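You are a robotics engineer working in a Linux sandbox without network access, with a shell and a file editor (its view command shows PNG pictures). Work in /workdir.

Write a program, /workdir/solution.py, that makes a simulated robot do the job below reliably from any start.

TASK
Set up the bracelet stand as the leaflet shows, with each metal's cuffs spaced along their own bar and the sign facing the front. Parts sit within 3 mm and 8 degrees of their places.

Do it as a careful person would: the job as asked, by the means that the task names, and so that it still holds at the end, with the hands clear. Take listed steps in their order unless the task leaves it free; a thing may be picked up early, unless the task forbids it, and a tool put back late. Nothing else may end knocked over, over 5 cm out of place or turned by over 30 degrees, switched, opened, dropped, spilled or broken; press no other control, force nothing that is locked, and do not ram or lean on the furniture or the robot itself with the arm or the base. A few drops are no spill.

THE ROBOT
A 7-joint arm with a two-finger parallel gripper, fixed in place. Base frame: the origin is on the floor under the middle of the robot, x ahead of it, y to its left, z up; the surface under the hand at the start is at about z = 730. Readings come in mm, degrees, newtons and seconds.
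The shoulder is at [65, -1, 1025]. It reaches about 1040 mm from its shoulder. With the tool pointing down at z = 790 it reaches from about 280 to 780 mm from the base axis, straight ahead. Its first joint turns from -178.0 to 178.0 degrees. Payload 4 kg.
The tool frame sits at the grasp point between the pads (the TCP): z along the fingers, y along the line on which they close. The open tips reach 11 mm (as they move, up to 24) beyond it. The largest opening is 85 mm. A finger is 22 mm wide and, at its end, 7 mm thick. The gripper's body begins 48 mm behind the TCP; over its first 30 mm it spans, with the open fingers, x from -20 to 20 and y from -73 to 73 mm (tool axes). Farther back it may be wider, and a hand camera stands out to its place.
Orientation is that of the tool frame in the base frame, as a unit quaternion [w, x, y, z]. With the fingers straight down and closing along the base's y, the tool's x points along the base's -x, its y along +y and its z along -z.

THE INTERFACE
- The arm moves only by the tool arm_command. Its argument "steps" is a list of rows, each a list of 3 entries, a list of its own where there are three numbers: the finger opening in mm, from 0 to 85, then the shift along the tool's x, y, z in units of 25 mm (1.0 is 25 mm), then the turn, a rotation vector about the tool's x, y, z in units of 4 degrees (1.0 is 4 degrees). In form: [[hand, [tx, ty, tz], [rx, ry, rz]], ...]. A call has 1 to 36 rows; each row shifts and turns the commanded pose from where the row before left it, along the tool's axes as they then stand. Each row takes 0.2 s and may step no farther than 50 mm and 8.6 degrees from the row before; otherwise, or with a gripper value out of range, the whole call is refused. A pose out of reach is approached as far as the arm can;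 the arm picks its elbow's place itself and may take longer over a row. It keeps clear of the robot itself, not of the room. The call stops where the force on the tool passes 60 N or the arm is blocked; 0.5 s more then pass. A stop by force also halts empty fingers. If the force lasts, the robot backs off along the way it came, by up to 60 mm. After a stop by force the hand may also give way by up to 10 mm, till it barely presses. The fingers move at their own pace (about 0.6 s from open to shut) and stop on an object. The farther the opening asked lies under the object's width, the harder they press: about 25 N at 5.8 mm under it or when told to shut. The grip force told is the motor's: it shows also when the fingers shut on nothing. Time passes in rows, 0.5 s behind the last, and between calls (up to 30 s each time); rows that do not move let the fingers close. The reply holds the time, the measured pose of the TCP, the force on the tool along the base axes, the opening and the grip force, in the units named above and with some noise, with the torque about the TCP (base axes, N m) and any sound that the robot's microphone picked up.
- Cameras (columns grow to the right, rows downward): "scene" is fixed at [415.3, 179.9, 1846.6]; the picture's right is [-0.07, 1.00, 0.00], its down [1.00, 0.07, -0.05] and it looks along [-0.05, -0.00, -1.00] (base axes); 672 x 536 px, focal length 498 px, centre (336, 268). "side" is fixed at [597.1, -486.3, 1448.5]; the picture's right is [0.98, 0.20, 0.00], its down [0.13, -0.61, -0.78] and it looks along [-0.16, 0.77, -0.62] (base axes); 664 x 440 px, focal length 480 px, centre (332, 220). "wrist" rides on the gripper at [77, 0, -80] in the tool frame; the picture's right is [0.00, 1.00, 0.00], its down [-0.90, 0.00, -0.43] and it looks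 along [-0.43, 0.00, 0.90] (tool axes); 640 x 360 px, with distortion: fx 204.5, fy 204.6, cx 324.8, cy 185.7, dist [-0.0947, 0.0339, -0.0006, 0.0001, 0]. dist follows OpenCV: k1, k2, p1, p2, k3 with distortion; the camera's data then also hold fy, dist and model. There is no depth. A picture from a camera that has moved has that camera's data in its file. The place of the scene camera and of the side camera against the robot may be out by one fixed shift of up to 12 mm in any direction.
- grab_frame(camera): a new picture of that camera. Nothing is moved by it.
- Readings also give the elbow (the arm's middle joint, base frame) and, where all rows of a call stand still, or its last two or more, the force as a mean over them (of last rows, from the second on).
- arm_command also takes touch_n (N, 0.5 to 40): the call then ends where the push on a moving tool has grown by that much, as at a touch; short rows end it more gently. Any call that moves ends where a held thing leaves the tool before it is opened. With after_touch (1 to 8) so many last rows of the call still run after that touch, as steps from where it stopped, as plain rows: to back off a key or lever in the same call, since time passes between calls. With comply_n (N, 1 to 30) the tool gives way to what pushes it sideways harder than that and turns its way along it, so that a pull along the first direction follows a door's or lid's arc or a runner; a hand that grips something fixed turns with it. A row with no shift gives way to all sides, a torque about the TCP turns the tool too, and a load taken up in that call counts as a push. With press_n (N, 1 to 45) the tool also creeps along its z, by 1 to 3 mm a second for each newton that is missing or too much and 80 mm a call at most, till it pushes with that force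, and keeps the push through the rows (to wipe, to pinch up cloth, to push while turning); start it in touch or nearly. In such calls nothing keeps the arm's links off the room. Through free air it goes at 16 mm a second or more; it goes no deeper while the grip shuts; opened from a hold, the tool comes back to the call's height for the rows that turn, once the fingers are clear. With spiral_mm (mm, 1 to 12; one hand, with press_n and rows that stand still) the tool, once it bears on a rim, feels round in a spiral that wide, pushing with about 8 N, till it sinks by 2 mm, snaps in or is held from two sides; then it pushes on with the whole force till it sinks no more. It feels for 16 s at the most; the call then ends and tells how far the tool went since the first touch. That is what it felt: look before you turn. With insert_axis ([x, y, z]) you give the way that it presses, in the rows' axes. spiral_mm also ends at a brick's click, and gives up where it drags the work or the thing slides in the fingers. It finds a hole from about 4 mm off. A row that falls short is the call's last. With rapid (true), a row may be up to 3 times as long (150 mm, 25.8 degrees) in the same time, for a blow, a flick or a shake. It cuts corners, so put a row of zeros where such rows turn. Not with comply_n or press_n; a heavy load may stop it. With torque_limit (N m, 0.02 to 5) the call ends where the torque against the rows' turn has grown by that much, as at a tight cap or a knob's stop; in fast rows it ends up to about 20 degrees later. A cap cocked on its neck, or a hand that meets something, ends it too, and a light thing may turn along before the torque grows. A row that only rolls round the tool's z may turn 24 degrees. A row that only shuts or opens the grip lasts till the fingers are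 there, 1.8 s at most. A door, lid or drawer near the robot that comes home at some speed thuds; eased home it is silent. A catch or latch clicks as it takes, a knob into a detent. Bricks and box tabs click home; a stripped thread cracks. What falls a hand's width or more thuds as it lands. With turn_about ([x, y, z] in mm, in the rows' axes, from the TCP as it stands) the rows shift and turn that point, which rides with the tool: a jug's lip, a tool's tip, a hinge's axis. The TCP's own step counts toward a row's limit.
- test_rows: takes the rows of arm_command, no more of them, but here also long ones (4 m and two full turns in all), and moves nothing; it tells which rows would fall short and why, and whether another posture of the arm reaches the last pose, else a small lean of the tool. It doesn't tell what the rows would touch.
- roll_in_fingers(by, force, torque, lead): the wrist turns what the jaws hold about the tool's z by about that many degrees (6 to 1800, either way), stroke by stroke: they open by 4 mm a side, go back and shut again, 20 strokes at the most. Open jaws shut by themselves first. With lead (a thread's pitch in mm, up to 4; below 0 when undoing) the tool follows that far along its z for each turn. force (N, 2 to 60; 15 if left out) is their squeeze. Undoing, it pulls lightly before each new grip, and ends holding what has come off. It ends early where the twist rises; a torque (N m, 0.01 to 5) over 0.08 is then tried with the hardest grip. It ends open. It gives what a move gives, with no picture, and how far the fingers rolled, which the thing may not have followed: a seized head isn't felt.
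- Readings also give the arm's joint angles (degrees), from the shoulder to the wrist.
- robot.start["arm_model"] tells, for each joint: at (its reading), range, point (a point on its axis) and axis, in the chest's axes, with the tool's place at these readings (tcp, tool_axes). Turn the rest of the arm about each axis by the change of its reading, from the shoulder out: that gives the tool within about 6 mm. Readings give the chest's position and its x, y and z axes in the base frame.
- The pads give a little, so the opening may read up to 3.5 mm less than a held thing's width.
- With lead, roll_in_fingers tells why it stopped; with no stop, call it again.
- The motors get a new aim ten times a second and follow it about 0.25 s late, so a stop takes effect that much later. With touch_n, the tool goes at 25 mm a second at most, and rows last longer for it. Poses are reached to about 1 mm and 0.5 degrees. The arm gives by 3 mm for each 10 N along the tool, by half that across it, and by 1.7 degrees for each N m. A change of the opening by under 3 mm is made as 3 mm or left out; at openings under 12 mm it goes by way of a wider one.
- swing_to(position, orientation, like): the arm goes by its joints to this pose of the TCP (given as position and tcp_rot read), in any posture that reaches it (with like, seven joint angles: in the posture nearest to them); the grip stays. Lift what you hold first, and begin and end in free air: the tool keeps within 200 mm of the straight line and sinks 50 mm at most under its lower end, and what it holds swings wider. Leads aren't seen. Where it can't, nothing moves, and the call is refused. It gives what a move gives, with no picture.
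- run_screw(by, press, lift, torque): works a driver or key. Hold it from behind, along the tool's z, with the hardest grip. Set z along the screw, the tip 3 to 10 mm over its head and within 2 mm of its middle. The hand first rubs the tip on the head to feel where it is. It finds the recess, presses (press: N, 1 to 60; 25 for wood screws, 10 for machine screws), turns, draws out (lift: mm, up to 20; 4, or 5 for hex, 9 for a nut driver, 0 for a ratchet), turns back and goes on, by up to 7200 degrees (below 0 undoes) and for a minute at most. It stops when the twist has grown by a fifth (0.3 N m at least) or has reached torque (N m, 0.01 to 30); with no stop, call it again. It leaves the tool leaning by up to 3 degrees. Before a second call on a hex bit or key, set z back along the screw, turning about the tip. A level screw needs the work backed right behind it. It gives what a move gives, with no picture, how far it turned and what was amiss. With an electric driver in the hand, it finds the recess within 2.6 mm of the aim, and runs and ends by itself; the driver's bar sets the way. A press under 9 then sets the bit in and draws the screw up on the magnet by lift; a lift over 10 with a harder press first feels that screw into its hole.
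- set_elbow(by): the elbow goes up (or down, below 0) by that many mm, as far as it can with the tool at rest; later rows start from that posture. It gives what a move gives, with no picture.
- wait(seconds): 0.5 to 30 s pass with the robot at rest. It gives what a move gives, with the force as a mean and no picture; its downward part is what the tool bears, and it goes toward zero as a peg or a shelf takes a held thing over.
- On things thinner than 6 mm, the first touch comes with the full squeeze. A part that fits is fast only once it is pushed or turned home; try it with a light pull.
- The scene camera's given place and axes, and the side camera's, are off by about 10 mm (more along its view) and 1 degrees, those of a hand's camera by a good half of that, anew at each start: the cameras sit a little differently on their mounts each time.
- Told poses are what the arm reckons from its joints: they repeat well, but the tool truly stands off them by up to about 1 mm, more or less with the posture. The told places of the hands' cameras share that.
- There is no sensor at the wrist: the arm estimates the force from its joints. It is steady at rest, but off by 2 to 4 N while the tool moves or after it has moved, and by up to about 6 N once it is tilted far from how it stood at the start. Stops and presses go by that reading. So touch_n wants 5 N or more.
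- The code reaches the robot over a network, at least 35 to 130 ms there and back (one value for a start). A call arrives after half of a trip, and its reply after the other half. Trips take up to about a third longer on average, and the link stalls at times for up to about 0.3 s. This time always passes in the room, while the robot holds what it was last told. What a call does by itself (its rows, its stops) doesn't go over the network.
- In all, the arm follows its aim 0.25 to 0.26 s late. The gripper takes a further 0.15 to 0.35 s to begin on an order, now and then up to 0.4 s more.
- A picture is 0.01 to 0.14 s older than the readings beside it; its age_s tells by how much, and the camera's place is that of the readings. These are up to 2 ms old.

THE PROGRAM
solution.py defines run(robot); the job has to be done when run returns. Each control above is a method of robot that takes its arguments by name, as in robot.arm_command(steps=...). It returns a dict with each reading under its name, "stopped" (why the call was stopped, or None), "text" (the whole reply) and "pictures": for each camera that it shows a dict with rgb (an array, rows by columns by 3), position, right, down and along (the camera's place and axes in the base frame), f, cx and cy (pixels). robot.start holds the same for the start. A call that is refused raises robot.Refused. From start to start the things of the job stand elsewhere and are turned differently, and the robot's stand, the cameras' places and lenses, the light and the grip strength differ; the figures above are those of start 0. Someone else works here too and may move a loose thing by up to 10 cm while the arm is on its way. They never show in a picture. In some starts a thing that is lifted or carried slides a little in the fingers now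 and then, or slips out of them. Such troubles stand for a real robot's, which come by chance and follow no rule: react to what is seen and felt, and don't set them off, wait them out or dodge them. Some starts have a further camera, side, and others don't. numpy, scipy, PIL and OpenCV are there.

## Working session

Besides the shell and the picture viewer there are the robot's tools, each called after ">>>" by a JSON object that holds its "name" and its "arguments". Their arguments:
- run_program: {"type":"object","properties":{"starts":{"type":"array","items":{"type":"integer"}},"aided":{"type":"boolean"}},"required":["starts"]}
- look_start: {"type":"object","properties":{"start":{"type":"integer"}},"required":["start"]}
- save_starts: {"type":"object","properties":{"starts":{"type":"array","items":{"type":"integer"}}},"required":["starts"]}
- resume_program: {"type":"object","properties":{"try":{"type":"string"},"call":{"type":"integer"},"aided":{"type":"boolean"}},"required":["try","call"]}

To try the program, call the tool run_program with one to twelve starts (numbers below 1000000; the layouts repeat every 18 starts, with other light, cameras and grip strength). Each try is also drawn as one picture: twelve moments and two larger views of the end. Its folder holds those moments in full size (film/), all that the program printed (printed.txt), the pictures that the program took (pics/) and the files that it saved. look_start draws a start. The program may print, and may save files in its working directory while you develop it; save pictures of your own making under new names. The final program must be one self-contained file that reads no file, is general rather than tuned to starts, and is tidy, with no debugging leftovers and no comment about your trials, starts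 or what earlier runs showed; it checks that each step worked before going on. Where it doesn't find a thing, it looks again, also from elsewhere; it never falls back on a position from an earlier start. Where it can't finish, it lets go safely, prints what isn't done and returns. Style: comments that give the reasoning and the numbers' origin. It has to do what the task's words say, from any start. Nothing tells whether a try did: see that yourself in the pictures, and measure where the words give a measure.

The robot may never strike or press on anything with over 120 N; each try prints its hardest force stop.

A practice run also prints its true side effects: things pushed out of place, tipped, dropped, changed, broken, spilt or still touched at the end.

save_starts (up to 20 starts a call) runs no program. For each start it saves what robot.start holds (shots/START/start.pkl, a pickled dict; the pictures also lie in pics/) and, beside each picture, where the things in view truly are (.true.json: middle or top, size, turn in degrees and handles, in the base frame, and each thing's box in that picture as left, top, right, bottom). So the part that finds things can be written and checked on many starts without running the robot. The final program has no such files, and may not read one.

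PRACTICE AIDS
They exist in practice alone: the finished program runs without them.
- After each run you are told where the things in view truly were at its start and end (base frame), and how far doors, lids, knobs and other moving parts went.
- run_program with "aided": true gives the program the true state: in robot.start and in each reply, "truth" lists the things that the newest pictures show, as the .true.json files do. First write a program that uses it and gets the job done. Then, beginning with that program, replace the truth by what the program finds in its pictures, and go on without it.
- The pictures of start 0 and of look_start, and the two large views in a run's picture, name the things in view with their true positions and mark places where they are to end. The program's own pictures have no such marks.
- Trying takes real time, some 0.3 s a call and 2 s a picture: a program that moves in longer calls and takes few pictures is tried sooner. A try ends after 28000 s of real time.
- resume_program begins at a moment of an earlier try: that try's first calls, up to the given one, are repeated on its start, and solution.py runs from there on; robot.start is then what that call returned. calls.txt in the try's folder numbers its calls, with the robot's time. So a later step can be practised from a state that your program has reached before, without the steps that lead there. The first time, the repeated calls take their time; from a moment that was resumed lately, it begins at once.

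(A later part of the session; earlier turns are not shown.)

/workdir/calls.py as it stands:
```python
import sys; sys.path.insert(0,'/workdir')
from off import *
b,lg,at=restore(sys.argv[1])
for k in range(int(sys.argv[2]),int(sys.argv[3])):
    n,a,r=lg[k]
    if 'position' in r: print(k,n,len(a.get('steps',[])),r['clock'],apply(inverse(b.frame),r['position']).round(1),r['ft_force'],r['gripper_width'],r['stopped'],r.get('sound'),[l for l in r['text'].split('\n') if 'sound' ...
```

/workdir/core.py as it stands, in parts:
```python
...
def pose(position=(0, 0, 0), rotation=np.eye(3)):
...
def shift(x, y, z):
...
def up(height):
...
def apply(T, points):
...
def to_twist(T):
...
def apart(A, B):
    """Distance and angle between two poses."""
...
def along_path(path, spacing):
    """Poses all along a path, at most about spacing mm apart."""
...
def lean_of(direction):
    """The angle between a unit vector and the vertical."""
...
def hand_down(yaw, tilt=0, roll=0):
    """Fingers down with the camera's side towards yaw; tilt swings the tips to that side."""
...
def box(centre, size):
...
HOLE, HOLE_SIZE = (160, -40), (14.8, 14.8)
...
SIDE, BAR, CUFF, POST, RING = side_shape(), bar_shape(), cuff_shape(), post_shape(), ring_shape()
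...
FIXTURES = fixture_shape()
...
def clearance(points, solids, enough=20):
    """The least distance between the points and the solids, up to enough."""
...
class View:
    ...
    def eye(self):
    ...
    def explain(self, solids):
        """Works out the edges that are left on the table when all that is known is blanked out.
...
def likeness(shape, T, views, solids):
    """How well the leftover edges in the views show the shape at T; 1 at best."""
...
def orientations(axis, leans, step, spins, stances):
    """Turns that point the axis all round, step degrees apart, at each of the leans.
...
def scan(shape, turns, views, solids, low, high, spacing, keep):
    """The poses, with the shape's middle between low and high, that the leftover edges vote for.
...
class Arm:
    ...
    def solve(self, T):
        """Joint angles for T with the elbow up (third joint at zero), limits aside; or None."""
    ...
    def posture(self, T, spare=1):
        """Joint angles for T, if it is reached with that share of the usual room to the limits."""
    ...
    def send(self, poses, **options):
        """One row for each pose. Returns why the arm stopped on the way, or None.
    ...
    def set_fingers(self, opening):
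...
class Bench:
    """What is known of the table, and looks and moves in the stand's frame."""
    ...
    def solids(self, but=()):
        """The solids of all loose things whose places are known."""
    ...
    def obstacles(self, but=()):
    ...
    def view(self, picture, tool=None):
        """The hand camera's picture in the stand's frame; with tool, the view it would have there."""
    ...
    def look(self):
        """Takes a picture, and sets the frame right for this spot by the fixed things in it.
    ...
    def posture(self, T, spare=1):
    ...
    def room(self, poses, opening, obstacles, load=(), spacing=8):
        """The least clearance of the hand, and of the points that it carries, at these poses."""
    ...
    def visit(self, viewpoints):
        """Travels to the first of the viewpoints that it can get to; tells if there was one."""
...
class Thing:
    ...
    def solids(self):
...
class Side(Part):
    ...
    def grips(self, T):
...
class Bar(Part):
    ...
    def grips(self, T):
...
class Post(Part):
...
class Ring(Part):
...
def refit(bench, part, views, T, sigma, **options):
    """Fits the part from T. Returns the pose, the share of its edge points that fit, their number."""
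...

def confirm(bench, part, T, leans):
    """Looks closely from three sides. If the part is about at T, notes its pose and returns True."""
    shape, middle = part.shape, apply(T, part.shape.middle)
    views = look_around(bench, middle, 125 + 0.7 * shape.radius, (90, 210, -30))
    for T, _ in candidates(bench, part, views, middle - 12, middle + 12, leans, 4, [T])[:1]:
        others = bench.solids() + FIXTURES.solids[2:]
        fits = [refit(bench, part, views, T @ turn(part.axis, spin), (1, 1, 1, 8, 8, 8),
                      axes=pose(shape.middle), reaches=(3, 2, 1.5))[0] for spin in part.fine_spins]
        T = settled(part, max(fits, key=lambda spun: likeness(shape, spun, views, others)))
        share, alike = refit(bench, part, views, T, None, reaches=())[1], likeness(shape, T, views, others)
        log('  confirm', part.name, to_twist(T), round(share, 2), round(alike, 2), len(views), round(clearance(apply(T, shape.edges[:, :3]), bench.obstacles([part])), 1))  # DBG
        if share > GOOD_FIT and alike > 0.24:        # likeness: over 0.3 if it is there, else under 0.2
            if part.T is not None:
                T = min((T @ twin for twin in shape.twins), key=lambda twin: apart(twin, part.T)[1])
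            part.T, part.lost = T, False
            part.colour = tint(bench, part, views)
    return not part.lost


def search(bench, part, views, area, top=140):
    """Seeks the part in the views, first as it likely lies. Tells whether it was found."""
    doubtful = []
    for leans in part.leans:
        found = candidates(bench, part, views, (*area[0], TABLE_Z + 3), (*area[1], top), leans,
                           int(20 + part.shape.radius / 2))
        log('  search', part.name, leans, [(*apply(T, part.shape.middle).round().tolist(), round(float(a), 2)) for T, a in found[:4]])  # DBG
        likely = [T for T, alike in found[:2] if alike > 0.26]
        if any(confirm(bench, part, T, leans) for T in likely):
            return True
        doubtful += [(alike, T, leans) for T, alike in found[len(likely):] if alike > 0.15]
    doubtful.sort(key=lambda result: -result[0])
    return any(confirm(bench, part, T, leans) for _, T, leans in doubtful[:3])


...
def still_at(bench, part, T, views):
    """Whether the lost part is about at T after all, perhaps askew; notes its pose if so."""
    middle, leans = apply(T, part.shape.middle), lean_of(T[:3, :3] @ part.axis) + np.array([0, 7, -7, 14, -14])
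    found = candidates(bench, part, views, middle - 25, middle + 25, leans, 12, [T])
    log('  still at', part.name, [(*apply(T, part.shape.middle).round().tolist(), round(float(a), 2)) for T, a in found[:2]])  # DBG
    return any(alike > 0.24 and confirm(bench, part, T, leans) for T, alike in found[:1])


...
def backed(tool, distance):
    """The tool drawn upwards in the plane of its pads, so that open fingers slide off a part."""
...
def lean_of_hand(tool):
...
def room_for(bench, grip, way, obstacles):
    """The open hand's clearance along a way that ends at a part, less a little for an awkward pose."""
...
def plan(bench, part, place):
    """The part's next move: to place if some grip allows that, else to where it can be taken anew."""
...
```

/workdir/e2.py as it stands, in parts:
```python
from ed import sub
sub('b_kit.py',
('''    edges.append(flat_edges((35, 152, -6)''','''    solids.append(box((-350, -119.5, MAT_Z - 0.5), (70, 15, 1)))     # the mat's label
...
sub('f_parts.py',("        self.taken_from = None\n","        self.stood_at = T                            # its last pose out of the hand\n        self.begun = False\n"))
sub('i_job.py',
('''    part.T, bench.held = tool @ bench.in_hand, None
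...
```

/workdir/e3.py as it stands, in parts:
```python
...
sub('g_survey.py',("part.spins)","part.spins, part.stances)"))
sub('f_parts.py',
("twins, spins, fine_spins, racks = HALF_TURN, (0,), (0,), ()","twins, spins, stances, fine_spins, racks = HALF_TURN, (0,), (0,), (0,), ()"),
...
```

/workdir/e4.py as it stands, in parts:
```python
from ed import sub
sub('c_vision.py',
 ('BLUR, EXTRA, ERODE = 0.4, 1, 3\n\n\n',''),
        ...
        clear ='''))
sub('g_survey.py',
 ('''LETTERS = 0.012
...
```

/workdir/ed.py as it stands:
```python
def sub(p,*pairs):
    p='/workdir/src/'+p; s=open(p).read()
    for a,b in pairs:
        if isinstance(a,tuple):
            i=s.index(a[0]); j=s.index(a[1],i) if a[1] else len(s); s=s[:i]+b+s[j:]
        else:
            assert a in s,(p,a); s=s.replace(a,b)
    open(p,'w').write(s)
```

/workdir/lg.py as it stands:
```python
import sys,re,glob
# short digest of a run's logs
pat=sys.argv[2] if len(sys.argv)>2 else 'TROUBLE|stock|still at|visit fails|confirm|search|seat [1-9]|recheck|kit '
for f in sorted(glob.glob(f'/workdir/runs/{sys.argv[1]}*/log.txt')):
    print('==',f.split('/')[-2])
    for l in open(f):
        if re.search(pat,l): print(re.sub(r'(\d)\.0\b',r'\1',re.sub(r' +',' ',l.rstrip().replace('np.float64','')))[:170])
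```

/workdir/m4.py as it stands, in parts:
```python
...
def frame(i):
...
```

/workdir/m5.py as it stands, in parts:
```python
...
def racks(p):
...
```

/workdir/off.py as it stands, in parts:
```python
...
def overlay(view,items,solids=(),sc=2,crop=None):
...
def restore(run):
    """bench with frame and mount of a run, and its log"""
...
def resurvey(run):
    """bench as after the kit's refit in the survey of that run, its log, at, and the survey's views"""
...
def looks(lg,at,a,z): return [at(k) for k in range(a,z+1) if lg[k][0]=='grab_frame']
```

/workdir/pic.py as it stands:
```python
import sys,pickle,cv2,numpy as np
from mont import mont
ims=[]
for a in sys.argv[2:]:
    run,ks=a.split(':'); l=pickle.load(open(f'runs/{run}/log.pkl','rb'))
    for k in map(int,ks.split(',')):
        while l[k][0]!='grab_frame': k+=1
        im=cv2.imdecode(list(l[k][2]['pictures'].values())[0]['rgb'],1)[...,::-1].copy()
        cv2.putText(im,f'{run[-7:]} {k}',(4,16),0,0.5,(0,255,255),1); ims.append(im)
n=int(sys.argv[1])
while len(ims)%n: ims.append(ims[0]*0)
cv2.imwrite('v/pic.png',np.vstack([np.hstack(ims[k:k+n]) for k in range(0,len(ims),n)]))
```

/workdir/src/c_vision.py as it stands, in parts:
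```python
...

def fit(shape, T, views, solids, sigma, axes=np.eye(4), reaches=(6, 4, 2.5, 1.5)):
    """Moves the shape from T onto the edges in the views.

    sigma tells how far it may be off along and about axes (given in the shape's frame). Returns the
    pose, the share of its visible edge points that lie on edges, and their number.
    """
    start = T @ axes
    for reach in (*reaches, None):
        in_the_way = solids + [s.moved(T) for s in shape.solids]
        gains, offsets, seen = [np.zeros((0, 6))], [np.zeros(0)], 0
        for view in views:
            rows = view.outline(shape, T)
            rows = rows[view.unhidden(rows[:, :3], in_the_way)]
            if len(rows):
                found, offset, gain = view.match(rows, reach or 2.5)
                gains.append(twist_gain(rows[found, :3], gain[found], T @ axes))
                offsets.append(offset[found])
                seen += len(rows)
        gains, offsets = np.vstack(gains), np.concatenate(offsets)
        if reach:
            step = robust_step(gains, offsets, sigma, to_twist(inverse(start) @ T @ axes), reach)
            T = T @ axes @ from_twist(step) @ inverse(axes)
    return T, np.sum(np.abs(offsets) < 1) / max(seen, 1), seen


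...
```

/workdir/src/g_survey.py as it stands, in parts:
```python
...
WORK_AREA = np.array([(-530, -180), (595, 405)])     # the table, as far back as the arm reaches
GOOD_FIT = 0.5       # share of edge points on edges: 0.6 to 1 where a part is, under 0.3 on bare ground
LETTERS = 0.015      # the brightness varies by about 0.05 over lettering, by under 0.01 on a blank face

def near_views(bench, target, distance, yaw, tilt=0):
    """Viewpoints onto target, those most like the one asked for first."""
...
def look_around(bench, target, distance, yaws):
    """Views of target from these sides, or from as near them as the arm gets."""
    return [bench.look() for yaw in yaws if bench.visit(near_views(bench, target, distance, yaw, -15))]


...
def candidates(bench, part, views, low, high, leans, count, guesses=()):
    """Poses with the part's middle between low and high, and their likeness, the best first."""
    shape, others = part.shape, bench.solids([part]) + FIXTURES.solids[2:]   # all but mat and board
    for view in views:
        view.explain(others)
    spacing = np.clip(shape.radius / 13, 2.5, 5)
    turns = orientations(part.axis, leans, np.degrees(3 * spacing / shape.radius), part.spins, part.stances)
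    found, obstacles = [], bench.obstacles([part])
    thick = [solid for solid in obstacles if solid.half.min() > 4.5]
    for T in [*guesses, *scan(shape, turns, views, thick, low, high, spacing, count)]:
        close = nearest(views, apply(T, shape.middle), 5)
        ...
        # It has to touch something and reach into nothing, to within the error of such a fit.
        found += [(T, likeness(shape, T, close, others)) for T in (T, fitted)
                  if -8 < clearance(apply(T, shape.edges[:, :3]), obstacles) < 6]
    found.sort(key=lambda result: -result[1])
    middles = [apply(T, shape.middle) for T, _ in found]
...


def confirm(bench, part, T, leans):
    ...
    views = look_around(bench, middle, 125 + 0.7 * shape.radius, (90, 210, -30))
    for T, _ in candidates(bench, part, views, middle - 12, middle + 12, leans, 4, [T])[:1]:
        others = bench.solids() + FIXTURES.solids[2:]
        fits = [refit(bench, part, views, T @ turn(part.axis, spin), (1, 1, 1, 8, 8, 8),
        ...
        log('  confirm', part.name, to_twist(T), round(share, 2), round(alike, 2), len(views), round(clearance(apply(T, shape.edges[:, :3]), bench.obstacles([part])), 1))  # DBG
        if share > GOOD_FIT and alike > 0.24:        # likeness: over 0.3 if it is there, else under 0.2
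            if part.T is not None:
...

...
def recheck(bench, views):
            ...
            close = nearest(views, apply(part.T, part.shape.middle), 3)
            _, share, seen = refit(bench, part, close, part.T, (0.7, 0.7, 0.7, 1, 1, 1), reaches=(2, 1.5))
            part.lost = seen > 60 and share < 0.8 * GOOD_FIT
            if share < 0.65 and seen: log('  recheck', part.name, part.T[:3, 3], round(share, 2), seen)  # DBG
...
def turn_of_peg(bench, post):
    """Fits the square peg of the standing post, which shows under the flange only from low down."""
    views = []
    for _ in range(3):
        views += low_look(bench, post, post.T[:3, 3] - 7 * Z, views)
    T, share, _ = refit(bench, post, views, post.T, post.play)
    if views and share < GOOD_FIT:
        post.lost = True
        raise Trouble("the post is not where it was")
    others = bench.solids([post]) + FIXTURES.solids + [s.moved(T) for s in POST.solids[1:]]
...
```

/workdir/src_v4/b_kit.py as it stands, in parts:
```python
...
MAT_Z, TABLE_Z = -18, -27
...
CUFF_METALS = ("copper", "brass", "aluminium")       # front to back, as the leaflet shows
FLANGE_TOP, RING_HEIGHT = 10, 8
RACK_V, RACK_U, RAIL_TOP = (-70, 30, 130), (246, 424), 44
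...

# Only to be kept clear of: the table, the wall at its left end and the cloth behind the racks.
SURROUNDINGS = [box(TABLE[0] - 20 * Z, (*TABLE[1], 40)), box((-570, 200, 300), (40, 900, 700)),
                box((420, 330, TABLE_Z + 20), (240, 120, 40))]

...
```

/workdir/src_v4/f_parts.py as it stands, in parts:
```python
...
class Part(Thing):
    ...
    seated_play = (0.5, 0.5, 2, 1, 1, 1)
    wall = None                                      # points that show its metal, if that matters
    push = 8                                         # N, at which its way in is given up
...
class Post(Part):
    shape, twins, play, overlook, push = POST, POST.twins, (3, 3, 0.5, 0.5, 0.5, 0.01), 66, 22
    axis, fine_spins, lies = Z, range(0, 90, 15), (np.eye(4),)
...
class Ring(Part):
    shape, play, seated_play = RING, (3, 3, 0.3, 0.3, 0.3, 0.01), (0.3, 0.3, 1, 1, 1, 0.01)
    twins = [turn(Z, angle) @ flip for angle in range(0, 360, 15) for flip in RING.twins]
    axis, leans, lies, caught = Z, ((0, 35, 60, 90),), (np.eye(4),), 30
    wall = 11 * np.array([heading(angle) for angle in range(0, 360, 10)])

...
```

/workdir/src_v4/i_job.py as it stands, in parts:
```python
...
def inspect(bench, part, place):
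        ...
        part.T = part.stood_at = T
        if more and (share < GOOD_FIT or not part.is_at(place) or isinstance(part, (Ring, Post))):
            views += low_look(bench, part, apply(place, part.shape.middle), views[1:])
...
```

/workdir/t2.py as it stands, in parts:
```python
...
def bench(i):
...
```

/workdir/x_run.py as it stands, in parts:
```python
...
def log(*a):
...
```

```bash
cd /workdir; python3 lg.py 017 'TROUBLE|stock|still at|visit fails|confirm|search|seat [1-9]|recheck|kit |inspect .*(ring|post|sign)|ring at|peg'; tail -22 runs/017_start44/log.txt | cut -c1-200
```

```text
== 017_start44
[18] search post (0,) [(251, -23, 19, 0.46), (-28, 128, 8, 0.17), (-179, 292, 14, 0.09), (260, 324, 10, 0.09)]
[29] confirm post [251.08 -23.12 -5. -0. 0. 143.3 ] 0.87 0.48 3 0
[29] search ring (0, 35, 60, 90) [(-30, 128, -14, 0.6), (-255, 348, -15, 0.27), (261, 331, -23, 0.24), (-134, -14, -4, 0.19)]
[40] confirm ring [-30.16 128.2 -14. 0. -0. 1.86] 0.82 0.54 3 -0
[40] search ring (0, 35, 60, 90) [(-268, 361, -16, 0.27), (-215, 317, 4, 0.26), (261, 331, -23, 0.24), (-134, -14, -4, 0.19)]
[54] confirm ring [-256.54 350.42 -23. 0. 0. 0.68] 0.15 0.03 3 -0
[66] confirm ring [-204.25 303.71 -10.7 32.84 5.15 -141.79] 0.25 0.16 3 -3
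[74] confirm ring [260.99 332.42 -23. -0. -0. 1.5 ] 0.57 0.39 3 -0
[328] peg 1 0.83 [(55, 29), (65, 29), (74, 33), (87, 35), (4, 37), (7, 31), (17, 18), (36, 13), (49, 26)]
[346] inspect post [ 0.19 0.08 0.09 0.28 -0.1 -0.02] 0.78 116 615.8
[349] inspect post [ 0.29 0.45 1.04 0.09 -0.06 0. ] 0.72 228 619.5
[352] inspect post [ 0.27 0.4 -0.08 0.52 -0.19 0.01] 0.72 334 623.1
[356] brass ring at [-30.33 127.69 -14.04 0.03 0.01 1.86] moved [-0.18 -0.5 -0.04 0.03 0.01 0. ] 0.77
[371] inspect brass ring [ 0.08 0.04 -0.62 -0.03 0.06 -0. ] 0.55 44 663
[375] inspect brass ring [ 0.04 0.17 1.11 -0.01 -0.26 -0. ] 0.5 110 668.6
[377] inspect brass ring [-0.02 0.15 0.89 0.11 -0.25 -0. ] 0.57 164 671.6
[381] silver ring at [260.92 332.1 -23.01 0.02 0.02 1.5 ] moved [-0.07 -0.32 -0.01 0.02 0.02 0. ] 1
[387] TROUBLE the fingers, at 0 mm, do not hold the silver ring as they should [258.22 320.54 53.83] 700.1
[398] stock 0.9 [-0.49 -0.07 -0.4 0.01 -0.02 0.04]
[398] still at silver ring [(278, 344, -13, 0.03), (250, 327, -16, 0.02)]
[398] search silver ring (0, 35, 60, 90) [(277, 386, -24, 0.41), (365, 343, 16, 0.28), (390, 342, 16, 0.19), (355, 397, -18, 0.18)]
[404] confirm silver ring [275.99 383.68 -21.11 43.03 21.99 -74.27] 0.54 0.39 3 -4.7
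[404] recheck silver ring [275.99 383.68 -21.11] 0.55 207
== 017_start45
[18] search post (0,) [(-128, 236, 10, 0.4), (-180, 284, 12, 0.2), (-148, 282, 12, 0.12), (1, 282, 18, 0.1)]
[30] confirm post [-128.69 235.41 -14. 0. -0. 89.26] 0.75 0.41 3 0
[30] search ring (0, 35, 60, 90) [(260, 212, -24, 0.48), (519, 92, -22, 0.4), (15, 282, -16, 0.34), (-40, 280, -14, 0.28)]
[41] confirm ring [ 260.26 211.42 -23. 0. -0. -143.15] 0.71 0.48 3 -0
[41] search ring (0, 35, 60, 90) [(519, 92, -22, 0.4), (15, 282, -16, 0.34), (-40, 280, -14, 0.28), (-124, 232, -21, 0.25)]
[55] confirm ring [520.61 93.37 -23. -0. -0. 2.83] 0.68 0.45 3 -0
[73] seat 1 False [-0.33 0.21 0.55] [-1.6, 0.6, 1.5] [24.7, 32.8, -1.8, 99, -2.9, 39.4, 20.8]
[325] peg 3 0.69 [(88, 48), (10, 43), (19, 48), (44, 64), (48, 64), (59, 80), (61, 80), (62, 86), (66, 81)]
[343] inspect post [-0.25 0.05 0.36 0.06 0.18 -0.01] 0.9 69 611.2
[347] inspect post [ 0.05 0.15 -0.14 -0.02 -0.05 0.01] 0.82 177 616.8
[350] inspect post [ 0.16 0.15 0.55 -0.14 -0.03 0.01] 0.77 292 620.5
[354] brass ring at [ 260.41 210.75 -23.03 0.02 0.01 -143.15] moved [ 0.28 0.63 -0.03 -0. 0.02 0. ] 0.47
[354] TROUBLE the brass ring is not where it was [260.6 208.15 54.26] 629.6
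[364] stock 0.93 [-0.47 0.93 -0.7 0.04 -0.09 -0.01]
[364] still at brass ring [(260, 211, -23, 0.51), (280, 199, -24, 0.06)]
[376] confirm brass ring [ 260.19 211.49 -23. -0. -0. -142.82] 0.62 0.4 3 -0
[376] recheck aluminium cuff [ 0.26 61.51 105.9 ] 0.56 82
[376] recheck aluminium cuff [ 55.09 59.69 105.93] 0.52 60
[376] recheck brass cuff [55.71 -0.52 75.73] 0.31 16
[380] brass ring at [ 260.77 207.63 -23.01 0.01 -0. -142.82] moved [ 1.87 3.42 -0.01 0. 0. 0. ] 0.57
[394] inspect brass ring [-0.05 0.25 0.33 -0.14 0.1 0. ] 0.65 46 719.2
[398] inspect brass ring [-0.09 0.22 1.04 -0.23 -0.13 -0. ] 0.73 99 725.1
[402] inspect brass ring [-0.13 0.19 1.32 -0.18 -0.13 -0. ] 0.74 153 732.5
[406] silver ring at [519.98 92.29 -23.21 -0.05 0.12 2.84] moved [-1.05 -0.18 -0. -0.01 0.03 0. ] 0.81
[420] inspect silver ring [-0.13 -0.14 0.41 0.03 0.11 -0. ] 0.93 41 765.1
[424] inspect silver ring [ 0.15 -0.1 1.62 -0.23 0.07 0. ] 0.8 96 773.7
[427] inspect silver ring [ 0.23 -0.05 1.68 -0.3 0.05 0. ] 0.73 150 777.5
[453] inspect sign [ 0.04 0.1 -0.38 -0.53 -0.03 -0.03] 1 69 828.5
[460] recheck aluminium cuff [-54.5 61.6 105.93] 0.63 222
[460] recheck brass cuff [ 0.6 0.13 75.78] 0.58 236
[460] recheck aluminium cuff [ 55.09 59.69 105.93] 0.65 241
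[460] recheck silver ring [160.1 -39.79 23.68] 0.59 44
== 017_start48
[19] search post (0,) [(-53, 175, 19, 0.45), (-82, 279, 8, 0.11), (-161, 286, 19, 0.1), (44, 253, 22, 0.09)]
[31] confirm post [-52.92 175.11 -5. -0. 0. 28.84] 0.81 0.43 3 0
[31] search ring (0, 35, 60, 90) [(235, 199, -18, 0.37), (-258, 360, -19, 0.29), (362, 195, -22, 0.26), (-230, 330, -16, 0.21)]
[43] confirm ring [235.13 199.03 -18.27 -30. 22.32 73.4 ] 0.68 0.47 3 -0.8
[43] search ring (0, 35, 60, 90) [(-258, 360, -19, 0.29), (362, 195, -22, 0.26), (-230, 330, -16, 0.21), (-134, -28, -4, 0.21)]
[55] confirm ring [-250.14 355.07 -18.68 49.03 48.83 -80.45] 0.07 0.02 3 -3.3
[68] confirm ring [361.15 195.27 -16.87 -36.86 27.03 68.93] 0.77 0.44 3 -0.3
[336] peg 3 0.7 [(24, 81), (25, 79), (46, 44), (59, 41), (65, 46), (79, 32), (6, 42), (21, 78), (23, 80)]
[355] inspect post [ 0.05 -0.1 0.81 0.04 -0.19 0. ] 0.87 119 641.8
[358] inspect post [ 0.26 0.01 1.05 0. -0.23 0.03] 0.8 231 645.8
[360] inspect post [ 0.31 0.04 0.33 0.08 -0.39 0.05] 0.76 337 648.7
[364] brass ring at [361.19 195.5 -17.08 -36.73 26.97 68.94] moved [ 0.31 0.05 0. 0.07 -0.12 0. ] 0.66
[380] inspect brass ring [-0.03 -0.08 -0.14 0.05 -0.01 0. ] 0.43 37 682.1
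[385] inspect brass ring [ 0.18 -0.11 0.84 -0.24 0.07 -0. ] 0.57 98 692.5
[387] inspect brass ring [ 0.19 -0.12 0.65 -0.19 0.12 -0. ] 0.55 152 695.8
[392] silver ring at [235.17 198.79 -18.3 -29.84 22.23 73.41] moved [-0.16 -0.09 -0.16 0.07 -0.16 -0. ] 0.59
[407] inspect silver ring [ 0.08 -0.02 0.68 0.06 0.08 -0. ] 0.65 54 731.1
[411] inspect silver ring [ 0.04 -0.1 1.28 0.24 0. -0. ] 0.7 109 735.9
[413] inspect silver ring [ 0. -0.05 1.35 0.25 -0.01 -0. ] 0.68 163 738.9
[440] inspect sign [ 0.06 0.07 -0.83 -0.6 -0.08 0.14] 1 69 791.8
[447] recheck aluminium cuff [-55.05 61.58 105.91] 0.6 230
[447] recheck silver ring [159.98 -39.96 23.35] 0.62 39
[349]   inspect post [ 0.29  0.45  1.04  0.09 -0.06  0.  ] 0.72 228 619.5
[352]   inspect post [ 0.27  0.4  -0.08  0.52 -0.19  0.01] 0.72 334 623.1
[352] plan brass ring 4.9 22 1 [160. -40.  14.   0.   0. -15.]
[356] brass ring at [-30.33 127.69 -14.04   0.03   0.01   1.86] moved [-0.18 -0.5  -0.04  0.03  0.01  0.  ] 0.77
[358]   down False [ 0.23 -0.29 -0.78 -0.19 -0.31  0.45] [-0.4, 0.0, 3.3] [24.7, 67.1, -16.2, 49.4, 10.0, 82.5, -20.0]
[360]   in hand [ 0.07 -0.07  0.23  0.05 -0.02 -0.01] 0.6 67 22.1
[362]   in hand [-0.06  0.23 -0.05 -0.07 -0.04  0.01] 0.65 68 22.1
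[366]   in hand [-0.09 -0.12 -0.24  0.03 -0.01 -0.  ] 0.55 67 22.1
[368]   seat 0 False [-0.46  0.14  1.19] [-0.6, 1.4, 3.5] [-1.8, 54.8, -13.9, 71.5, 9.1, 72.4, -12.1]
[371]   inspect brass ring [ 0.08  0.04 -0.62 -0.03  0.06 -0.  ] 0.55 44 663.0
[375]   inspect brass ring [ 0.04  0.17  1.11 -0.01 -0.26 -0.  ] 0.5 110 668.6
[377]   inspect brass ring [-0.02  0.15  0.89  0.11 -0.25 -0.  ] 0.57 164 671.6
[377] plan silver ring 1.0 22 1 [160. -40.  22.   0.   0.  45.]
[381] silver ring at [260.92 332.1  -23.01   0.02   0.02   1.5 ] moved [-0.07 -0.32 -0.01  0.02  0.02  0.  ] 1.0
[383]   down False [ 0.25  0.44 -0.04 -0.02 -0.16 -0.33] [0.4, 0.3, 1.2] [4.5, 73.2, -21.2, 49.3, 9.2, 22.7, 20.1]
[385]   in hand [ 0. -0. -0.  0.  0. -0.] 0.0 0 0.0
[387] TROUBLE the fingers, at 0 mm, do not hold the silver ring as they should [258.22 320.54  53.83] 700.1
[398]   stock 0.9 [-0.49 -0.07 -0.4   0.01 -0.02  0.04]
[398]   still at silver ring [(278.0, 344.0, -13.0, 0.03), (250.0, 327.0, -16.0, 0.02)]
[398]   search silver ring (0, 35, 60, 90) [(277.0, 386.0, -24.0, 0.41), (365.0, 343.0, 16.0, 0.28), (390.0, 342.0, 16.0, 0.19), (355.0, 397.0, -18.0, 0.18)]
[404]   confirm silver ring [275.99 383.68 -21.11  43.03  21.99 -74.27] 0.54 0.39 3 -4.7
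[404]   recheck silver ring [275.99 383.68 -21.11] 0.55 207
```

```bash
cd /workdir && python3 pic.py 2 017_start44:381,385,399,402 && python3 calls.py 017_start44 379 387
```

```text
379 arm_command 13 690.7 [258.  319.5 142.9] [2.3, -1.4, -1.0] 34.4 None None []
380 arm_command 4 692.1 [259.  319.8  55.3] [1.4, 1.2, -1.0] 34.4 None None []
382 arm_command 5 694.7 [258.5 320.3   9. ] [1.3, -0.8, 0.0] 34.4 None None []
383 arm_command 2 695.7 [258.6 320.3   0.1] [0.4, 0.3, 1.2] 34.4 None None []
384 arm_command 1 696.9 [258.  320.   -0.8] [3.7, -1.1, -1.2] 0.0 None None []
386 arm_command 1 698.3 [257.7 320.    0.3] [2.7, -0.1, -0.7] 34.0 None None []
```

View /workdir/v/pic.png

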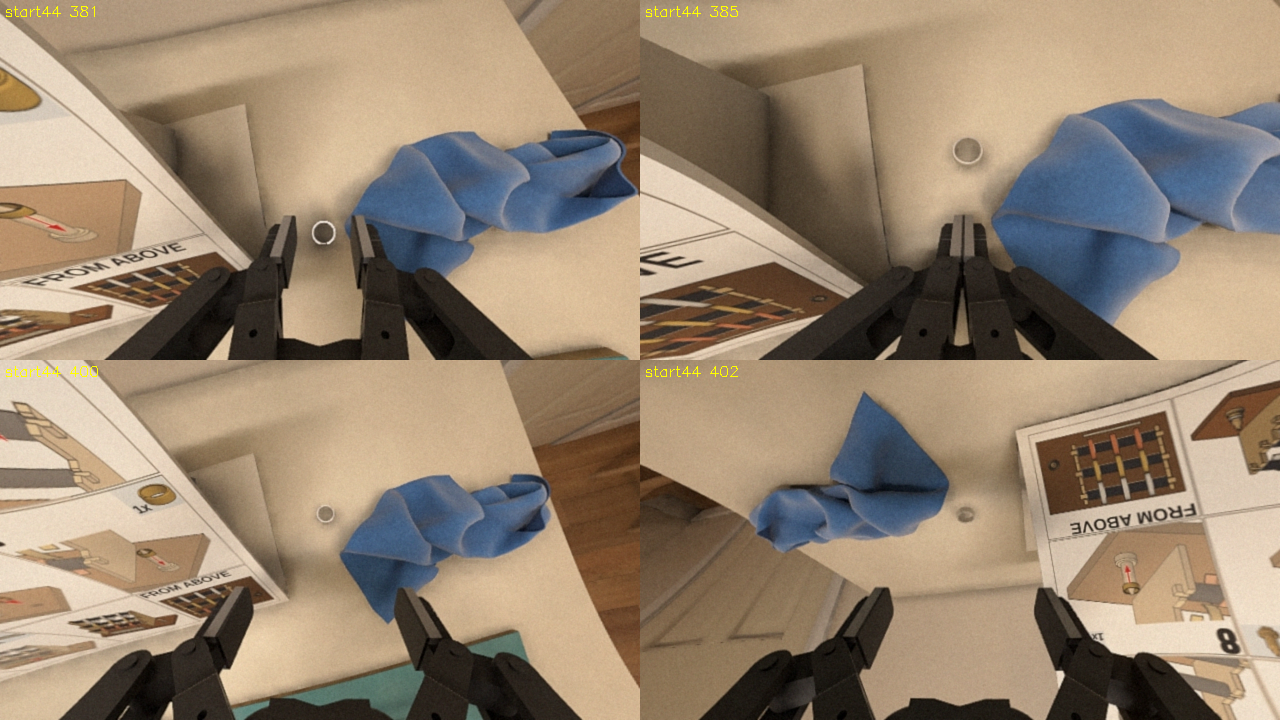

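```bash
cd /workdir && cat > t29.py <<'EOF'
from off import *
b,lg,at,_=resurvey('017_start44'); views=looks(lg,at,399,404); part=Ring('r'); shape=RING
print([v.eye.round() for v in views]); print(to_twist(b.things[-1].T))
middle=np.array([277,386,-24.]); others=b.solids()+FIXTURES.solids[2:]
for v in views: v.explain(others)
G=shift(276,384,-23); G=refit(b,part,views,G,(3,3,.1,.1,.1,.01))[0]; print(to_twist(G),likeness(shape,G,views,others),refit(b,part,views,G,None,reaches=())[1:])
turns=orientations(part.axis,part.leans[0],np.degrees(7.5/shape.radius),(0,),(0,)); print(len(turns))
for T in scan(shape,turns,views,[s for s in b.obstacles() if s.half.min()>4.5],middle-12,middle+12,2.5,4):
    T2=refit(b,part,views,T,(4,4,4,10,10,10),axes=pose(shape.middle),reaches=(4,2.5,2,1.5))[0]
    print(to_twist(T),to_twist(T2),[round(clearance(apply(t,shape.edges[:,:3]),b.obstacles()),1) for t in (T,T2)],likeness(shape,T2,views,others))
print(apply(b.frame,G[:3,3]), b.arm.limits.tolist(), b.arm.wrist_length)
for tilt in (39,45,51,57,63,69,75):
  out=[]
  for yaw in range(0,120,15):
    T=pose(G[:3,3]+(0,0,12))@hand_down(yaw,tilt); j=b.arm.solve(b.frame@T)
    out.append(None if j is None else (yaw,round(j[3]),round(j[4]),round(j[5]),round(b.room([T],34,b.obstacles(),spacing=4))))
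  print(tilt,out)
cv2.imwrite('v/pic.png',np.hstack([overlay(v,[(shape,G)],sc=8,crop=(G[:3,3],22)) for v in views]))
EOF
OMP_NUM_THREADS=1 python3 t29.py
```

```text
[array([264., 328., 223.]), array([226., 209., 151.]), array([226., 209., 150.])]
[ -1.47 296.28 -26.67  -0.04  -0.18  -0.58]
[276.27 386.26 -23.02  -0.    -0.     0.  ] 0.4406304069434621 (np.float64(0.6517857142857143), 224)
23
[275.   384.   -21.    21.95  30.22 -69.62] [276.92 388.29 -26.22  42.75  28.13 -71.05] [np.float64(-3.6), np.float64(-10.0)] 0.3604474542213503
[275.   396.5  -18.5  -46.72  46.72  80.93] [274.97 399.56 -19.58 -35.82  33.82  85.43] [np.float64(-3.0), np.float64(-3.1)] 0.10475939411197238
[287.5  399.   -13.5   46.72  46.72 -80.93] [288.59 398.06 -13.35  50.14  47.68 -80.73] [np.float64(2.0), np.float64(2.0)] 0.036943222488004974
[290.  379.  -13.5   0.   90.    0. ] [287.78 376.94 -16.79   8.08  80.69  -8.07] [np.float64(2.5), np.float64(-1.3)] 0.08481211926532378
[938.31 274.24 733.75] [[-175.0, 175.0], [-126.0, 126.0], [-175.0, 175.0], [2.0, 145.0], [-175.0, 175.0], [-117.0, 117.0], [-175.0, 175.0]] 309.50008077543373
39 [None, None, None, None, (60, 18, 3, 38, -9), (75, 11, -15, 44, -15), None, None]
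45 [None, None, None, (45, 26, 31, 31, -9), (60, 34, 6, 21, -9), (75, 30, -27, 27, -16), None, None]
51 [None, None, (30, 9, 46, 46, -10), (45, 36, 54, 22, -11), (60, 43, 18, 7, -9), (75, 40, -53, 17, -16), (90, 23, -51, 37, -20), None]
57 [None, None, (30, 21, 63, 40, -15), (45, 43, 86, 20, -12), (60, 49, -28, -6, -9), (75, 46, -97, 15, -17), (90, 31, -70, 33, -20), None]
63 [None, None, (30, 26, 79, 39, -13), (45, 47, 113, 23, -12), (60, 53, -10, -16, -9), (75, 50, -127, 20, -18), (90, 35, -88, 34, -20), None]
69 [None, None, (30, 28, 91, 41, -15), (45, 49, 128, 30, -12), (60, 55, -7, -26, -11), (75, 52, -141, 28, -19), (90, 37, -102, 37, -20), None]
75 [None, None, (30, 27, 101, 45, -19), (45, 49, 137, 37, -19), (60, 55, -6, -35, -19), (75, 52, -148, 36, -20), (90, 37, -112, 42, -20), None]
```

View /workdir/v/pic.png

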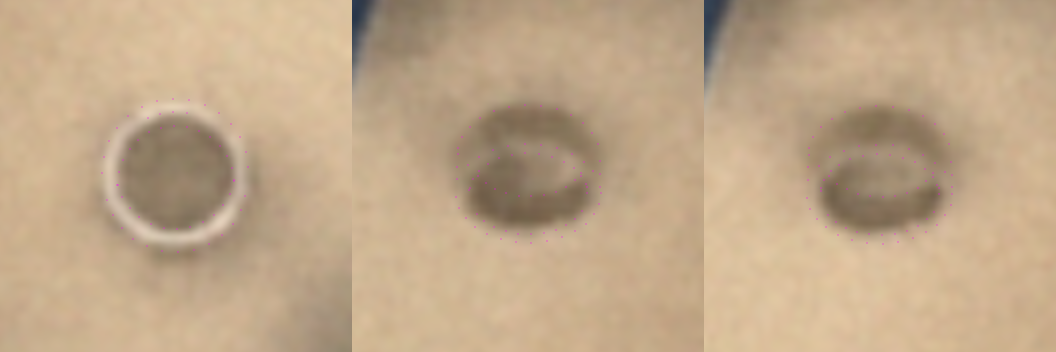

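```bash
cd /workdir && cat > t30.py <<'EOF'
from off import *
import core
b,lg,at,_=resurvey('017_start44'); part=Ring('r',shift(276.3,386.3,-23)); b.things=[b.things[-1],part,Post('p',shift(*HOLE,0))]
for name,obs in (('all',b.obstacles([part])),('nocloth',b.obstacles([part])[:-1])):
  res=[]
  for g in part.grips(part.T):
    tool=part.T@g.T
    if b.posture(tool) is None: continue
    way=[up(55)@tool]+[backed(tool,by) for by in (55,20,0)]
    j=b.arm.solve(b.frame@way[0])
    res.append((round(lean_of_hand(tool)),round(np.degrees(np.arctan2(tool[1,2],tool[0,2]))),round(room_for(b,g,way,obs),1),round(b.room(way[:-1],g.opening,obs,spacing=4),1),None if j is None else j[[3,4,5]].round().tolist()))
  print(name,res[:12])
print(plan(b,part,shift(*HOLE,22)))
EOF
OMP_NUM_THREADS=1 python3 t30.py | cut -c1-900
```

```text
all [(45, 45, np.float64(-5.5), np.float64(-3.2), [32.0, 30.0, 33.0]), (45, 60, np.float64(-8.3), np.float64(-5.4), [39.0, 5.0, 23.0]), (45, 75, np.float64(-7.8), np.float64(-6.7), [36.0, -26.0, 28.0]), (45, 45, np.float64(-5.9), np.float64(-3.2), [32.0, 30.0, 33.0]), (45, 75, np.float64(-8.2), np.float64(-6.7), [36.0, -26.0, 28.0]), (39, 60, np.float64(-8.1), np.float64(-5.0), [25.0, 3.0, 39.0]), (51, 45, np.float64(-5.8), np.float64(-3.6), [42.0, 51.0, 23.0]), (51, 75, np.float64(-9.9), np.float64(-7.0), [45.0, -48.0, 18.0]), (51, 90, np.float64(-11.1), np.float64(-6.8), [31.0, -51.0, 37.0]), (51, 45, np.float64(-7.2), np.float64(-3.6), [42.0, 51.0, 23.0]), (51, 75, np.float64(-10.1), np.float64(-7.0), [45.0, -48.0, 18.0]), (51, 90, np.float64(-11.2), np.float64(-6.8), [31.0, -51.0, 37.0])]
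nocloth [(45, 45, np.float64(-3.4), np.float64(-2.9), [32.0, 30.0, 33.0]), (45, 60, np.float64(-3.2), np.float64(-3.0), [39.0, 5.0, 23.0]), (45, 75, np.float64(-3.3), np.float64(-2.9), [36.0, -26.0, 28.0]), (45, 45, np.float64(-3.7), np.float64(-2.9), [32.0, 30.0, 33.0]), (45, 75, np.float64(-3.7), np.float64(-2.9), [36.0, -26.0, 28.0]), (39, 60, np.float64(-3.2), np.float64(-3.0), [25.0, 3.0, 39.0]), (51, 45, np.float64(-3.5), np.float64(-3.0), [42.0, 51.0, 23.0]), (51, 75, np.float64(-3.5), np.float64(-2.9), [45.0, -48.0, 18.0]), (51, 90, np.float64(3.9), np.float64(7.5), [31.0, -51.0, 37.0]), (51, 45, np.float64(-7.2), np.float64(-3.0), [42.0, 51.0, 23.0]), (51, 75, np.float64(-7.2), np.float64(-2.9), [45.0, -48.0, 18.0]), (51, 90, np.float64(-7.2), np.float64(7.5), [31.0, -51.0, 37.0])]
None
```

```bash
cd /workdir && cat > t31.py <<'EOF'
from off import *
ims=[]
for run,k,G in (('017_start45',354,shift(260.2,211.4,-23)),('017_start45',380,shift(260.2,211.4,-23)),('017_start44',356,shift(-30.2,128.2,-14))):
    b,lg,at=restore(run); b.things=[]; v=at(k); part=Ring('r',G)
    for reaches in ((6,4,2.5,1.5),(3,2,1.5),()):
        T,s,n=refit(b,part,[v],G,part.play,reaches=reaches); v.explain([]); print(run,reaches,to_twist(T)[:3],round(s,2),n,round(likeness(RING,T,[v],[]),2))
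    ims.append(overlay(v,[(RING,G)],sc=6,crop=(G[:3,3],35)))
cv2.imwrite('v/pic.png',np.hstack(ims))
EOF
OMP_NUM_THREADS=1 python3 t31.py | cut -c1-900
```

```text
017_start45 (6, 4, 2.5, 1.5) [260.41 210.75 -23.02] 0.52 73 0.28
017_start45 (3, 2, 1.5) [260.41 210.77 -23.03] 0.52 73 0.28
017_start45 () [260.2 211.4 -23. ] 0.53 74 0.23
017_start45 (6, 4, 2.5, 1.5) [260.51 210.73 -23.02] 0.61 75 0.28
017_start45 (3, 2, 1.5) [260.51 210.75 -23.02] 0.59 75 0.28
017_start45 () [260.2 211.4 -23. ] 0.45 76 0.24
017_start44 (6, 4, 2.5, 1.5) [-30.27 127.68 -14.04] 0.73 82 0.33
017_start44 (3, 2, 1.5) [-30.29 127.7  -14.04] 0.74 82 0.33
017_start44 () [-30.2 128.2 -14. ] 0.66 82 0.31
```

View /workdir/v/pic.png

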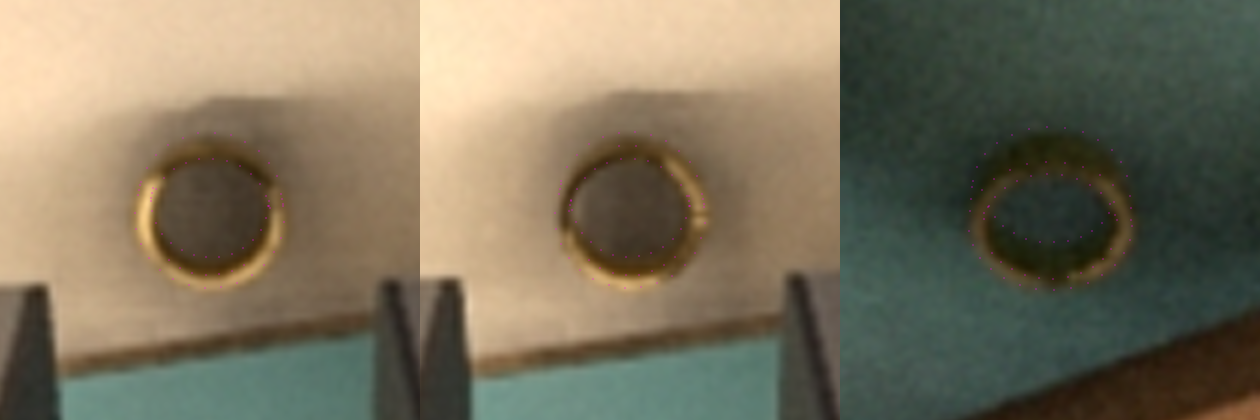

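```bash
cd /workdir && cat > e5.py <<'EOF'
from ed import sub
sub('b_kit.py',
 ('FLANGE_TOP, RING_HEIGHT = 10, 8','FLANGE_TOP, RING_HEIGHT = 10.5, 8.4'),
 ('the wall at its left end and the cloth behind the racks.','the wall at its left end, the bulk of the cloth.'),
 ('box((420, 330, TABLE_Z + 20), (240, 120, 40))','box((430, 330, TABLE_Z + 12), (190, 90, 24))'))
sub('c_vision.py',
 ('axes=np.eye(4), reaches=(6, 4, 2.5, 1.5)):','axes=np.eye(4), reaches=None):'),
 ('''    start = T @ axes
''','''    start = T @ axes
    if reaches is None:                              # pixels: close up, a mm makes about two
        reaches = [reach for reach in (6, 4, 2.5, 1.5) if reach <= 4 * max(sigma[:3])]
'''))
sub('f_parts.py',
 ('''    wall = None  ''','''    good_fit = 0.5                                   # share of edge points on edges; bare ground: under 0.3
    wall = None  '''),
 ('POST.twins, (3, 3, 0.5, 0.5, 0.5, 0.01)','POST.twins, (1, 1, 0.5, 0.5, 0.5, 0.01)'),
 ('RING, (3, 3, 0.3, 0.3, 0.3, 0.01)','RING, (0.8, 0.8, 0.3, 0.3, 0.3, 0.01)'),
 ('''    axis, leans, lies, caught = Z, ((0, 35, 60, 90),), (np.eye(4),), 30
''','''    axis, leans, lies, caught = Z, ((0,), (35, 60, 90)), (np.eye(4),), 30
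    good_fit = 0.38                                  # its edges lie too close together to be told apart
'''))
sub('g_survey.py',
 ('''GOOD_FIT = 0.5       # share of edge points on edges: 0.6 to 1 where a part is, under 0.3 on bare ground
''',''),
 ('''    return [bench.look() for yaw in yaws if bench.visit(near_views(bench, target, distance, yaw, -15))]
''','''    views = []
    for yaw in yaws:
        if bench.visit(T for T in near_views(bench, target, distance, yaw, -15) if all(
                apart(T @ bench.mount, view.camera)[0] > distance / 4 for view in views)):
            views.append(bench.look())
    return views
'''),
 ('''        found += [(T, likeness(shape, T, close, others)) for T in (T, fitted)
                  if -8 < clearance(apply(T, shape.edges[:, :3]), obstacles) < 6]
''','''        for T in (T, fitted):
            gap = abs(clearance(apply(T, shape.edges[:, :3]), obstacles))
            if gap < 8:
                found.append((T, likeness(shape, T, close, others) - 0.015 * max(gap - 2, 0)))
'''),
 ('''    for T, _ in candidates(bench, part, views, middle - 12, middle + 12, leans, 4, [T])[:1]:
''','''    found = [result for group in {tuple(leans), part.leans[0]}
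             for result in candidates(bench, part, views, middle - 12, middle + 12, group, 4, [T])]
    for T, _ in sorted(found, key=lambda result: -result[1])[:1]:
'''),
 ('if share > GOOD_FIT and alike > 0.24: ','if share > part.good_fit and alike > 0.24: '),
 ('part.T, (0.7, 0.7, 0.7, 1, 1, 1), reaches=(2, 1.5))','part.T, (0.7, 0.7, 0.7, 1, 1, 1))'),
 ('share < 0.8 * GOOD_FIT','share < 0.8 * part.good_fit'),
 ('''    if views and share < GOOD_FIT:
        post.lost''','''    if views and share < post.good_fit:
        post.lost'''),
 ('''    if views and share < GOOD_FIT:
        sign.lost''','''    if views and share < sign.good_fit:
        sign.lost'''))
sub('i_job.py',('GOOD_FIT','part.good_fit'),(' or isinstance(part, (Ring, Post))',''))
EOF
python3 e5.py && grep -n GOOD_FIT src/*; cat > x_drop.py <<'EOF'
# practice only: lets chosen parts fall
ODDS=dict(Side=0.3,Bar=0.2,Cuff=0.1,Post=0.5,Ring=0.3,Sign=0.5); LATE=0.25
_move,_fetch=Bench.move,fetch
class D: rng=None; plan=None; done=set()
def fetch(bench,part,move):
    if D.rng is None: D.rng=np.random.default_rng(int(bench.robot.start['pictures']['wrist']['rgb'].sum())+SEED)
    D.plan=None
    if id(part) not in D.done and D.rng.random()<ODDS[type(part).__name__]:
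        D.plan=['z',D.rng.uniform(25,125),0] if D.rng.random()>LATE else ['s',D.rng.uniform(150,500),0]
    D.done.add(id(part)); _fetch(bench,part,move)
def move(self,path,step,touch=None):
    if self.held and D.plan:
        fine=along_path([self.tool]+list(path),3); last=self.tool
        for k,T in enumerate(fine):
            D.plan[2]+=apart(last,T)[0]; last=T
            if D.plan[2]>D.plan[1]:
                plan,D.plan=D.plan,None
                _move(self,fine[:k+1],step,touch)
                log('DROP',self.held.name,plan[0],round(plan[1]),(self.tool@self.in_hand)[:3,3])
                self.arm.set_fingers(min(self.grip.width+5,85)); self.arm.send([self.arm.tool]*2); self.arm.opening=0.
                return _move(self,[up(0.5)@self.tool]*4,step)
    return _move(self,path,step,touch)
Bench.move=move
SEED=0
EOF
python3 build.py dbg.py x_drop.py x_run.py; export OMP_NUM_THREADS=1; python3 t30.py | tail -1 | cut -c1-100;  sed -i 's/for reaches in ((6,4,2.5,1.5),(3,2,1.5),())/G=G@turn(Z,-142.8); part.T=G\n    for reaches in (None,)/' t31.py; python3 t31.py; cat > t32.py <<'EOF'
from off import *
for run,a in (('017_start48',19),('017_start45',18)):
    b,lg,at,views=resurvey(run); part=Ring('r')
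    for leans in part.leans:
        t=time.time(); f=candidates(b,part,views,(*WORK_AREA[0],-24),(*WORK_AREA[1],12),leans,26)
        print([(*T[:3,3].round().astype(int).tolist(),round(lean_of(T[:3,2])),round(float(a),2)) for T,a in f[:4]],round(time.time()-t),flush=True)
EOF
python3 t32.py
```

```text
       [  0.  ,   0.  ,   0.  ,   1.  ]]))
017_start45 None [260.42 210.86 -23.01] 0.51 73 0.28
017_start45 None [260.49 210.88 -23.01] 0.55 74 0.27
017_start44 None [-30.25 127.8  -14.  ] 0.73 82 0.33
[(235, 200, -22, 0, 0.25), (361, 194, -22, 4, 0.25), (-50, 175, -13, 11, 0.17), (355, 382, -16, 0, 0.12)] 4
[(235, 199, -18, 36, 0.37), (362, 195, -22, 35, 0.23), (-245, 353, -9, 67, 0.22), (-60, 178, -6, 35, 0.21)] 5
[(260, 211, -23, 8, 0.52), (518, 93, -21, 6, 0.37), (-143, 242, -22, 5, 0.19), (293, 150, -20, 14, 0.15)] 4
[(260, 211, -24, 18, 0.46), (519, 92, -21, 50, 0.34), (-133, 226, -13, 96, 0.21), (-152, 278, -16, 93, 0.14)] 5
```

```bash
cd /workdir && cat > e6.py <<'EOF'
from ed import sub
sub('g_survey.py',
 ('def confirm(bench, part, T, leans):','def confirm(bench, part, T):'),
 ('''    found = [result for group in {tuple(leans), part.leans[0]}
             for result in candidates(bench, part, views, middle - 12, middle + 12, group, 4, [T])]
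''','''    groups = [[lean for lean in leans if abs(lean - lean_of(T[:3, :3] @ part.axis)) < 65] for leans in part.leans]
    found = [result for leans in groups if leans
             for result in candidates(bench, part, views, middle - 12, middle + 12, leans, 4, [T])]
'''),
 ('any(confirm(bench, part, T, leans) for T in likely)','any(confirm(bench, part, T) for T in likely)'),
 ('[(alike, T, leans) for T, alike in found[len(likely):] if alike > 0.15]','[result for result in found[len(likely):] if result[1] > 0.15]'),
 ('doubtful.sort(key=lambda result: -result[0])','doubtful.sort(key=lambda result: -result[1])'),
 ('any(confirm(bench, part, T, leans) for _, T, leans in doubtful[:3])','any(confirm(bench, part, T) for T, _ in doubtful[:3])'),
 ('confirm(bench, part, T, leans) for T, alike in found[:1]','confirm(bench, part, T) for T, alike in found[:1]'))
EOF
python3 e6.py && python3 build.py dbg.py x_drop.py x_run.py && python3 -m pyflakes core.py 2>/dev/null
```

```text
(no output)
```

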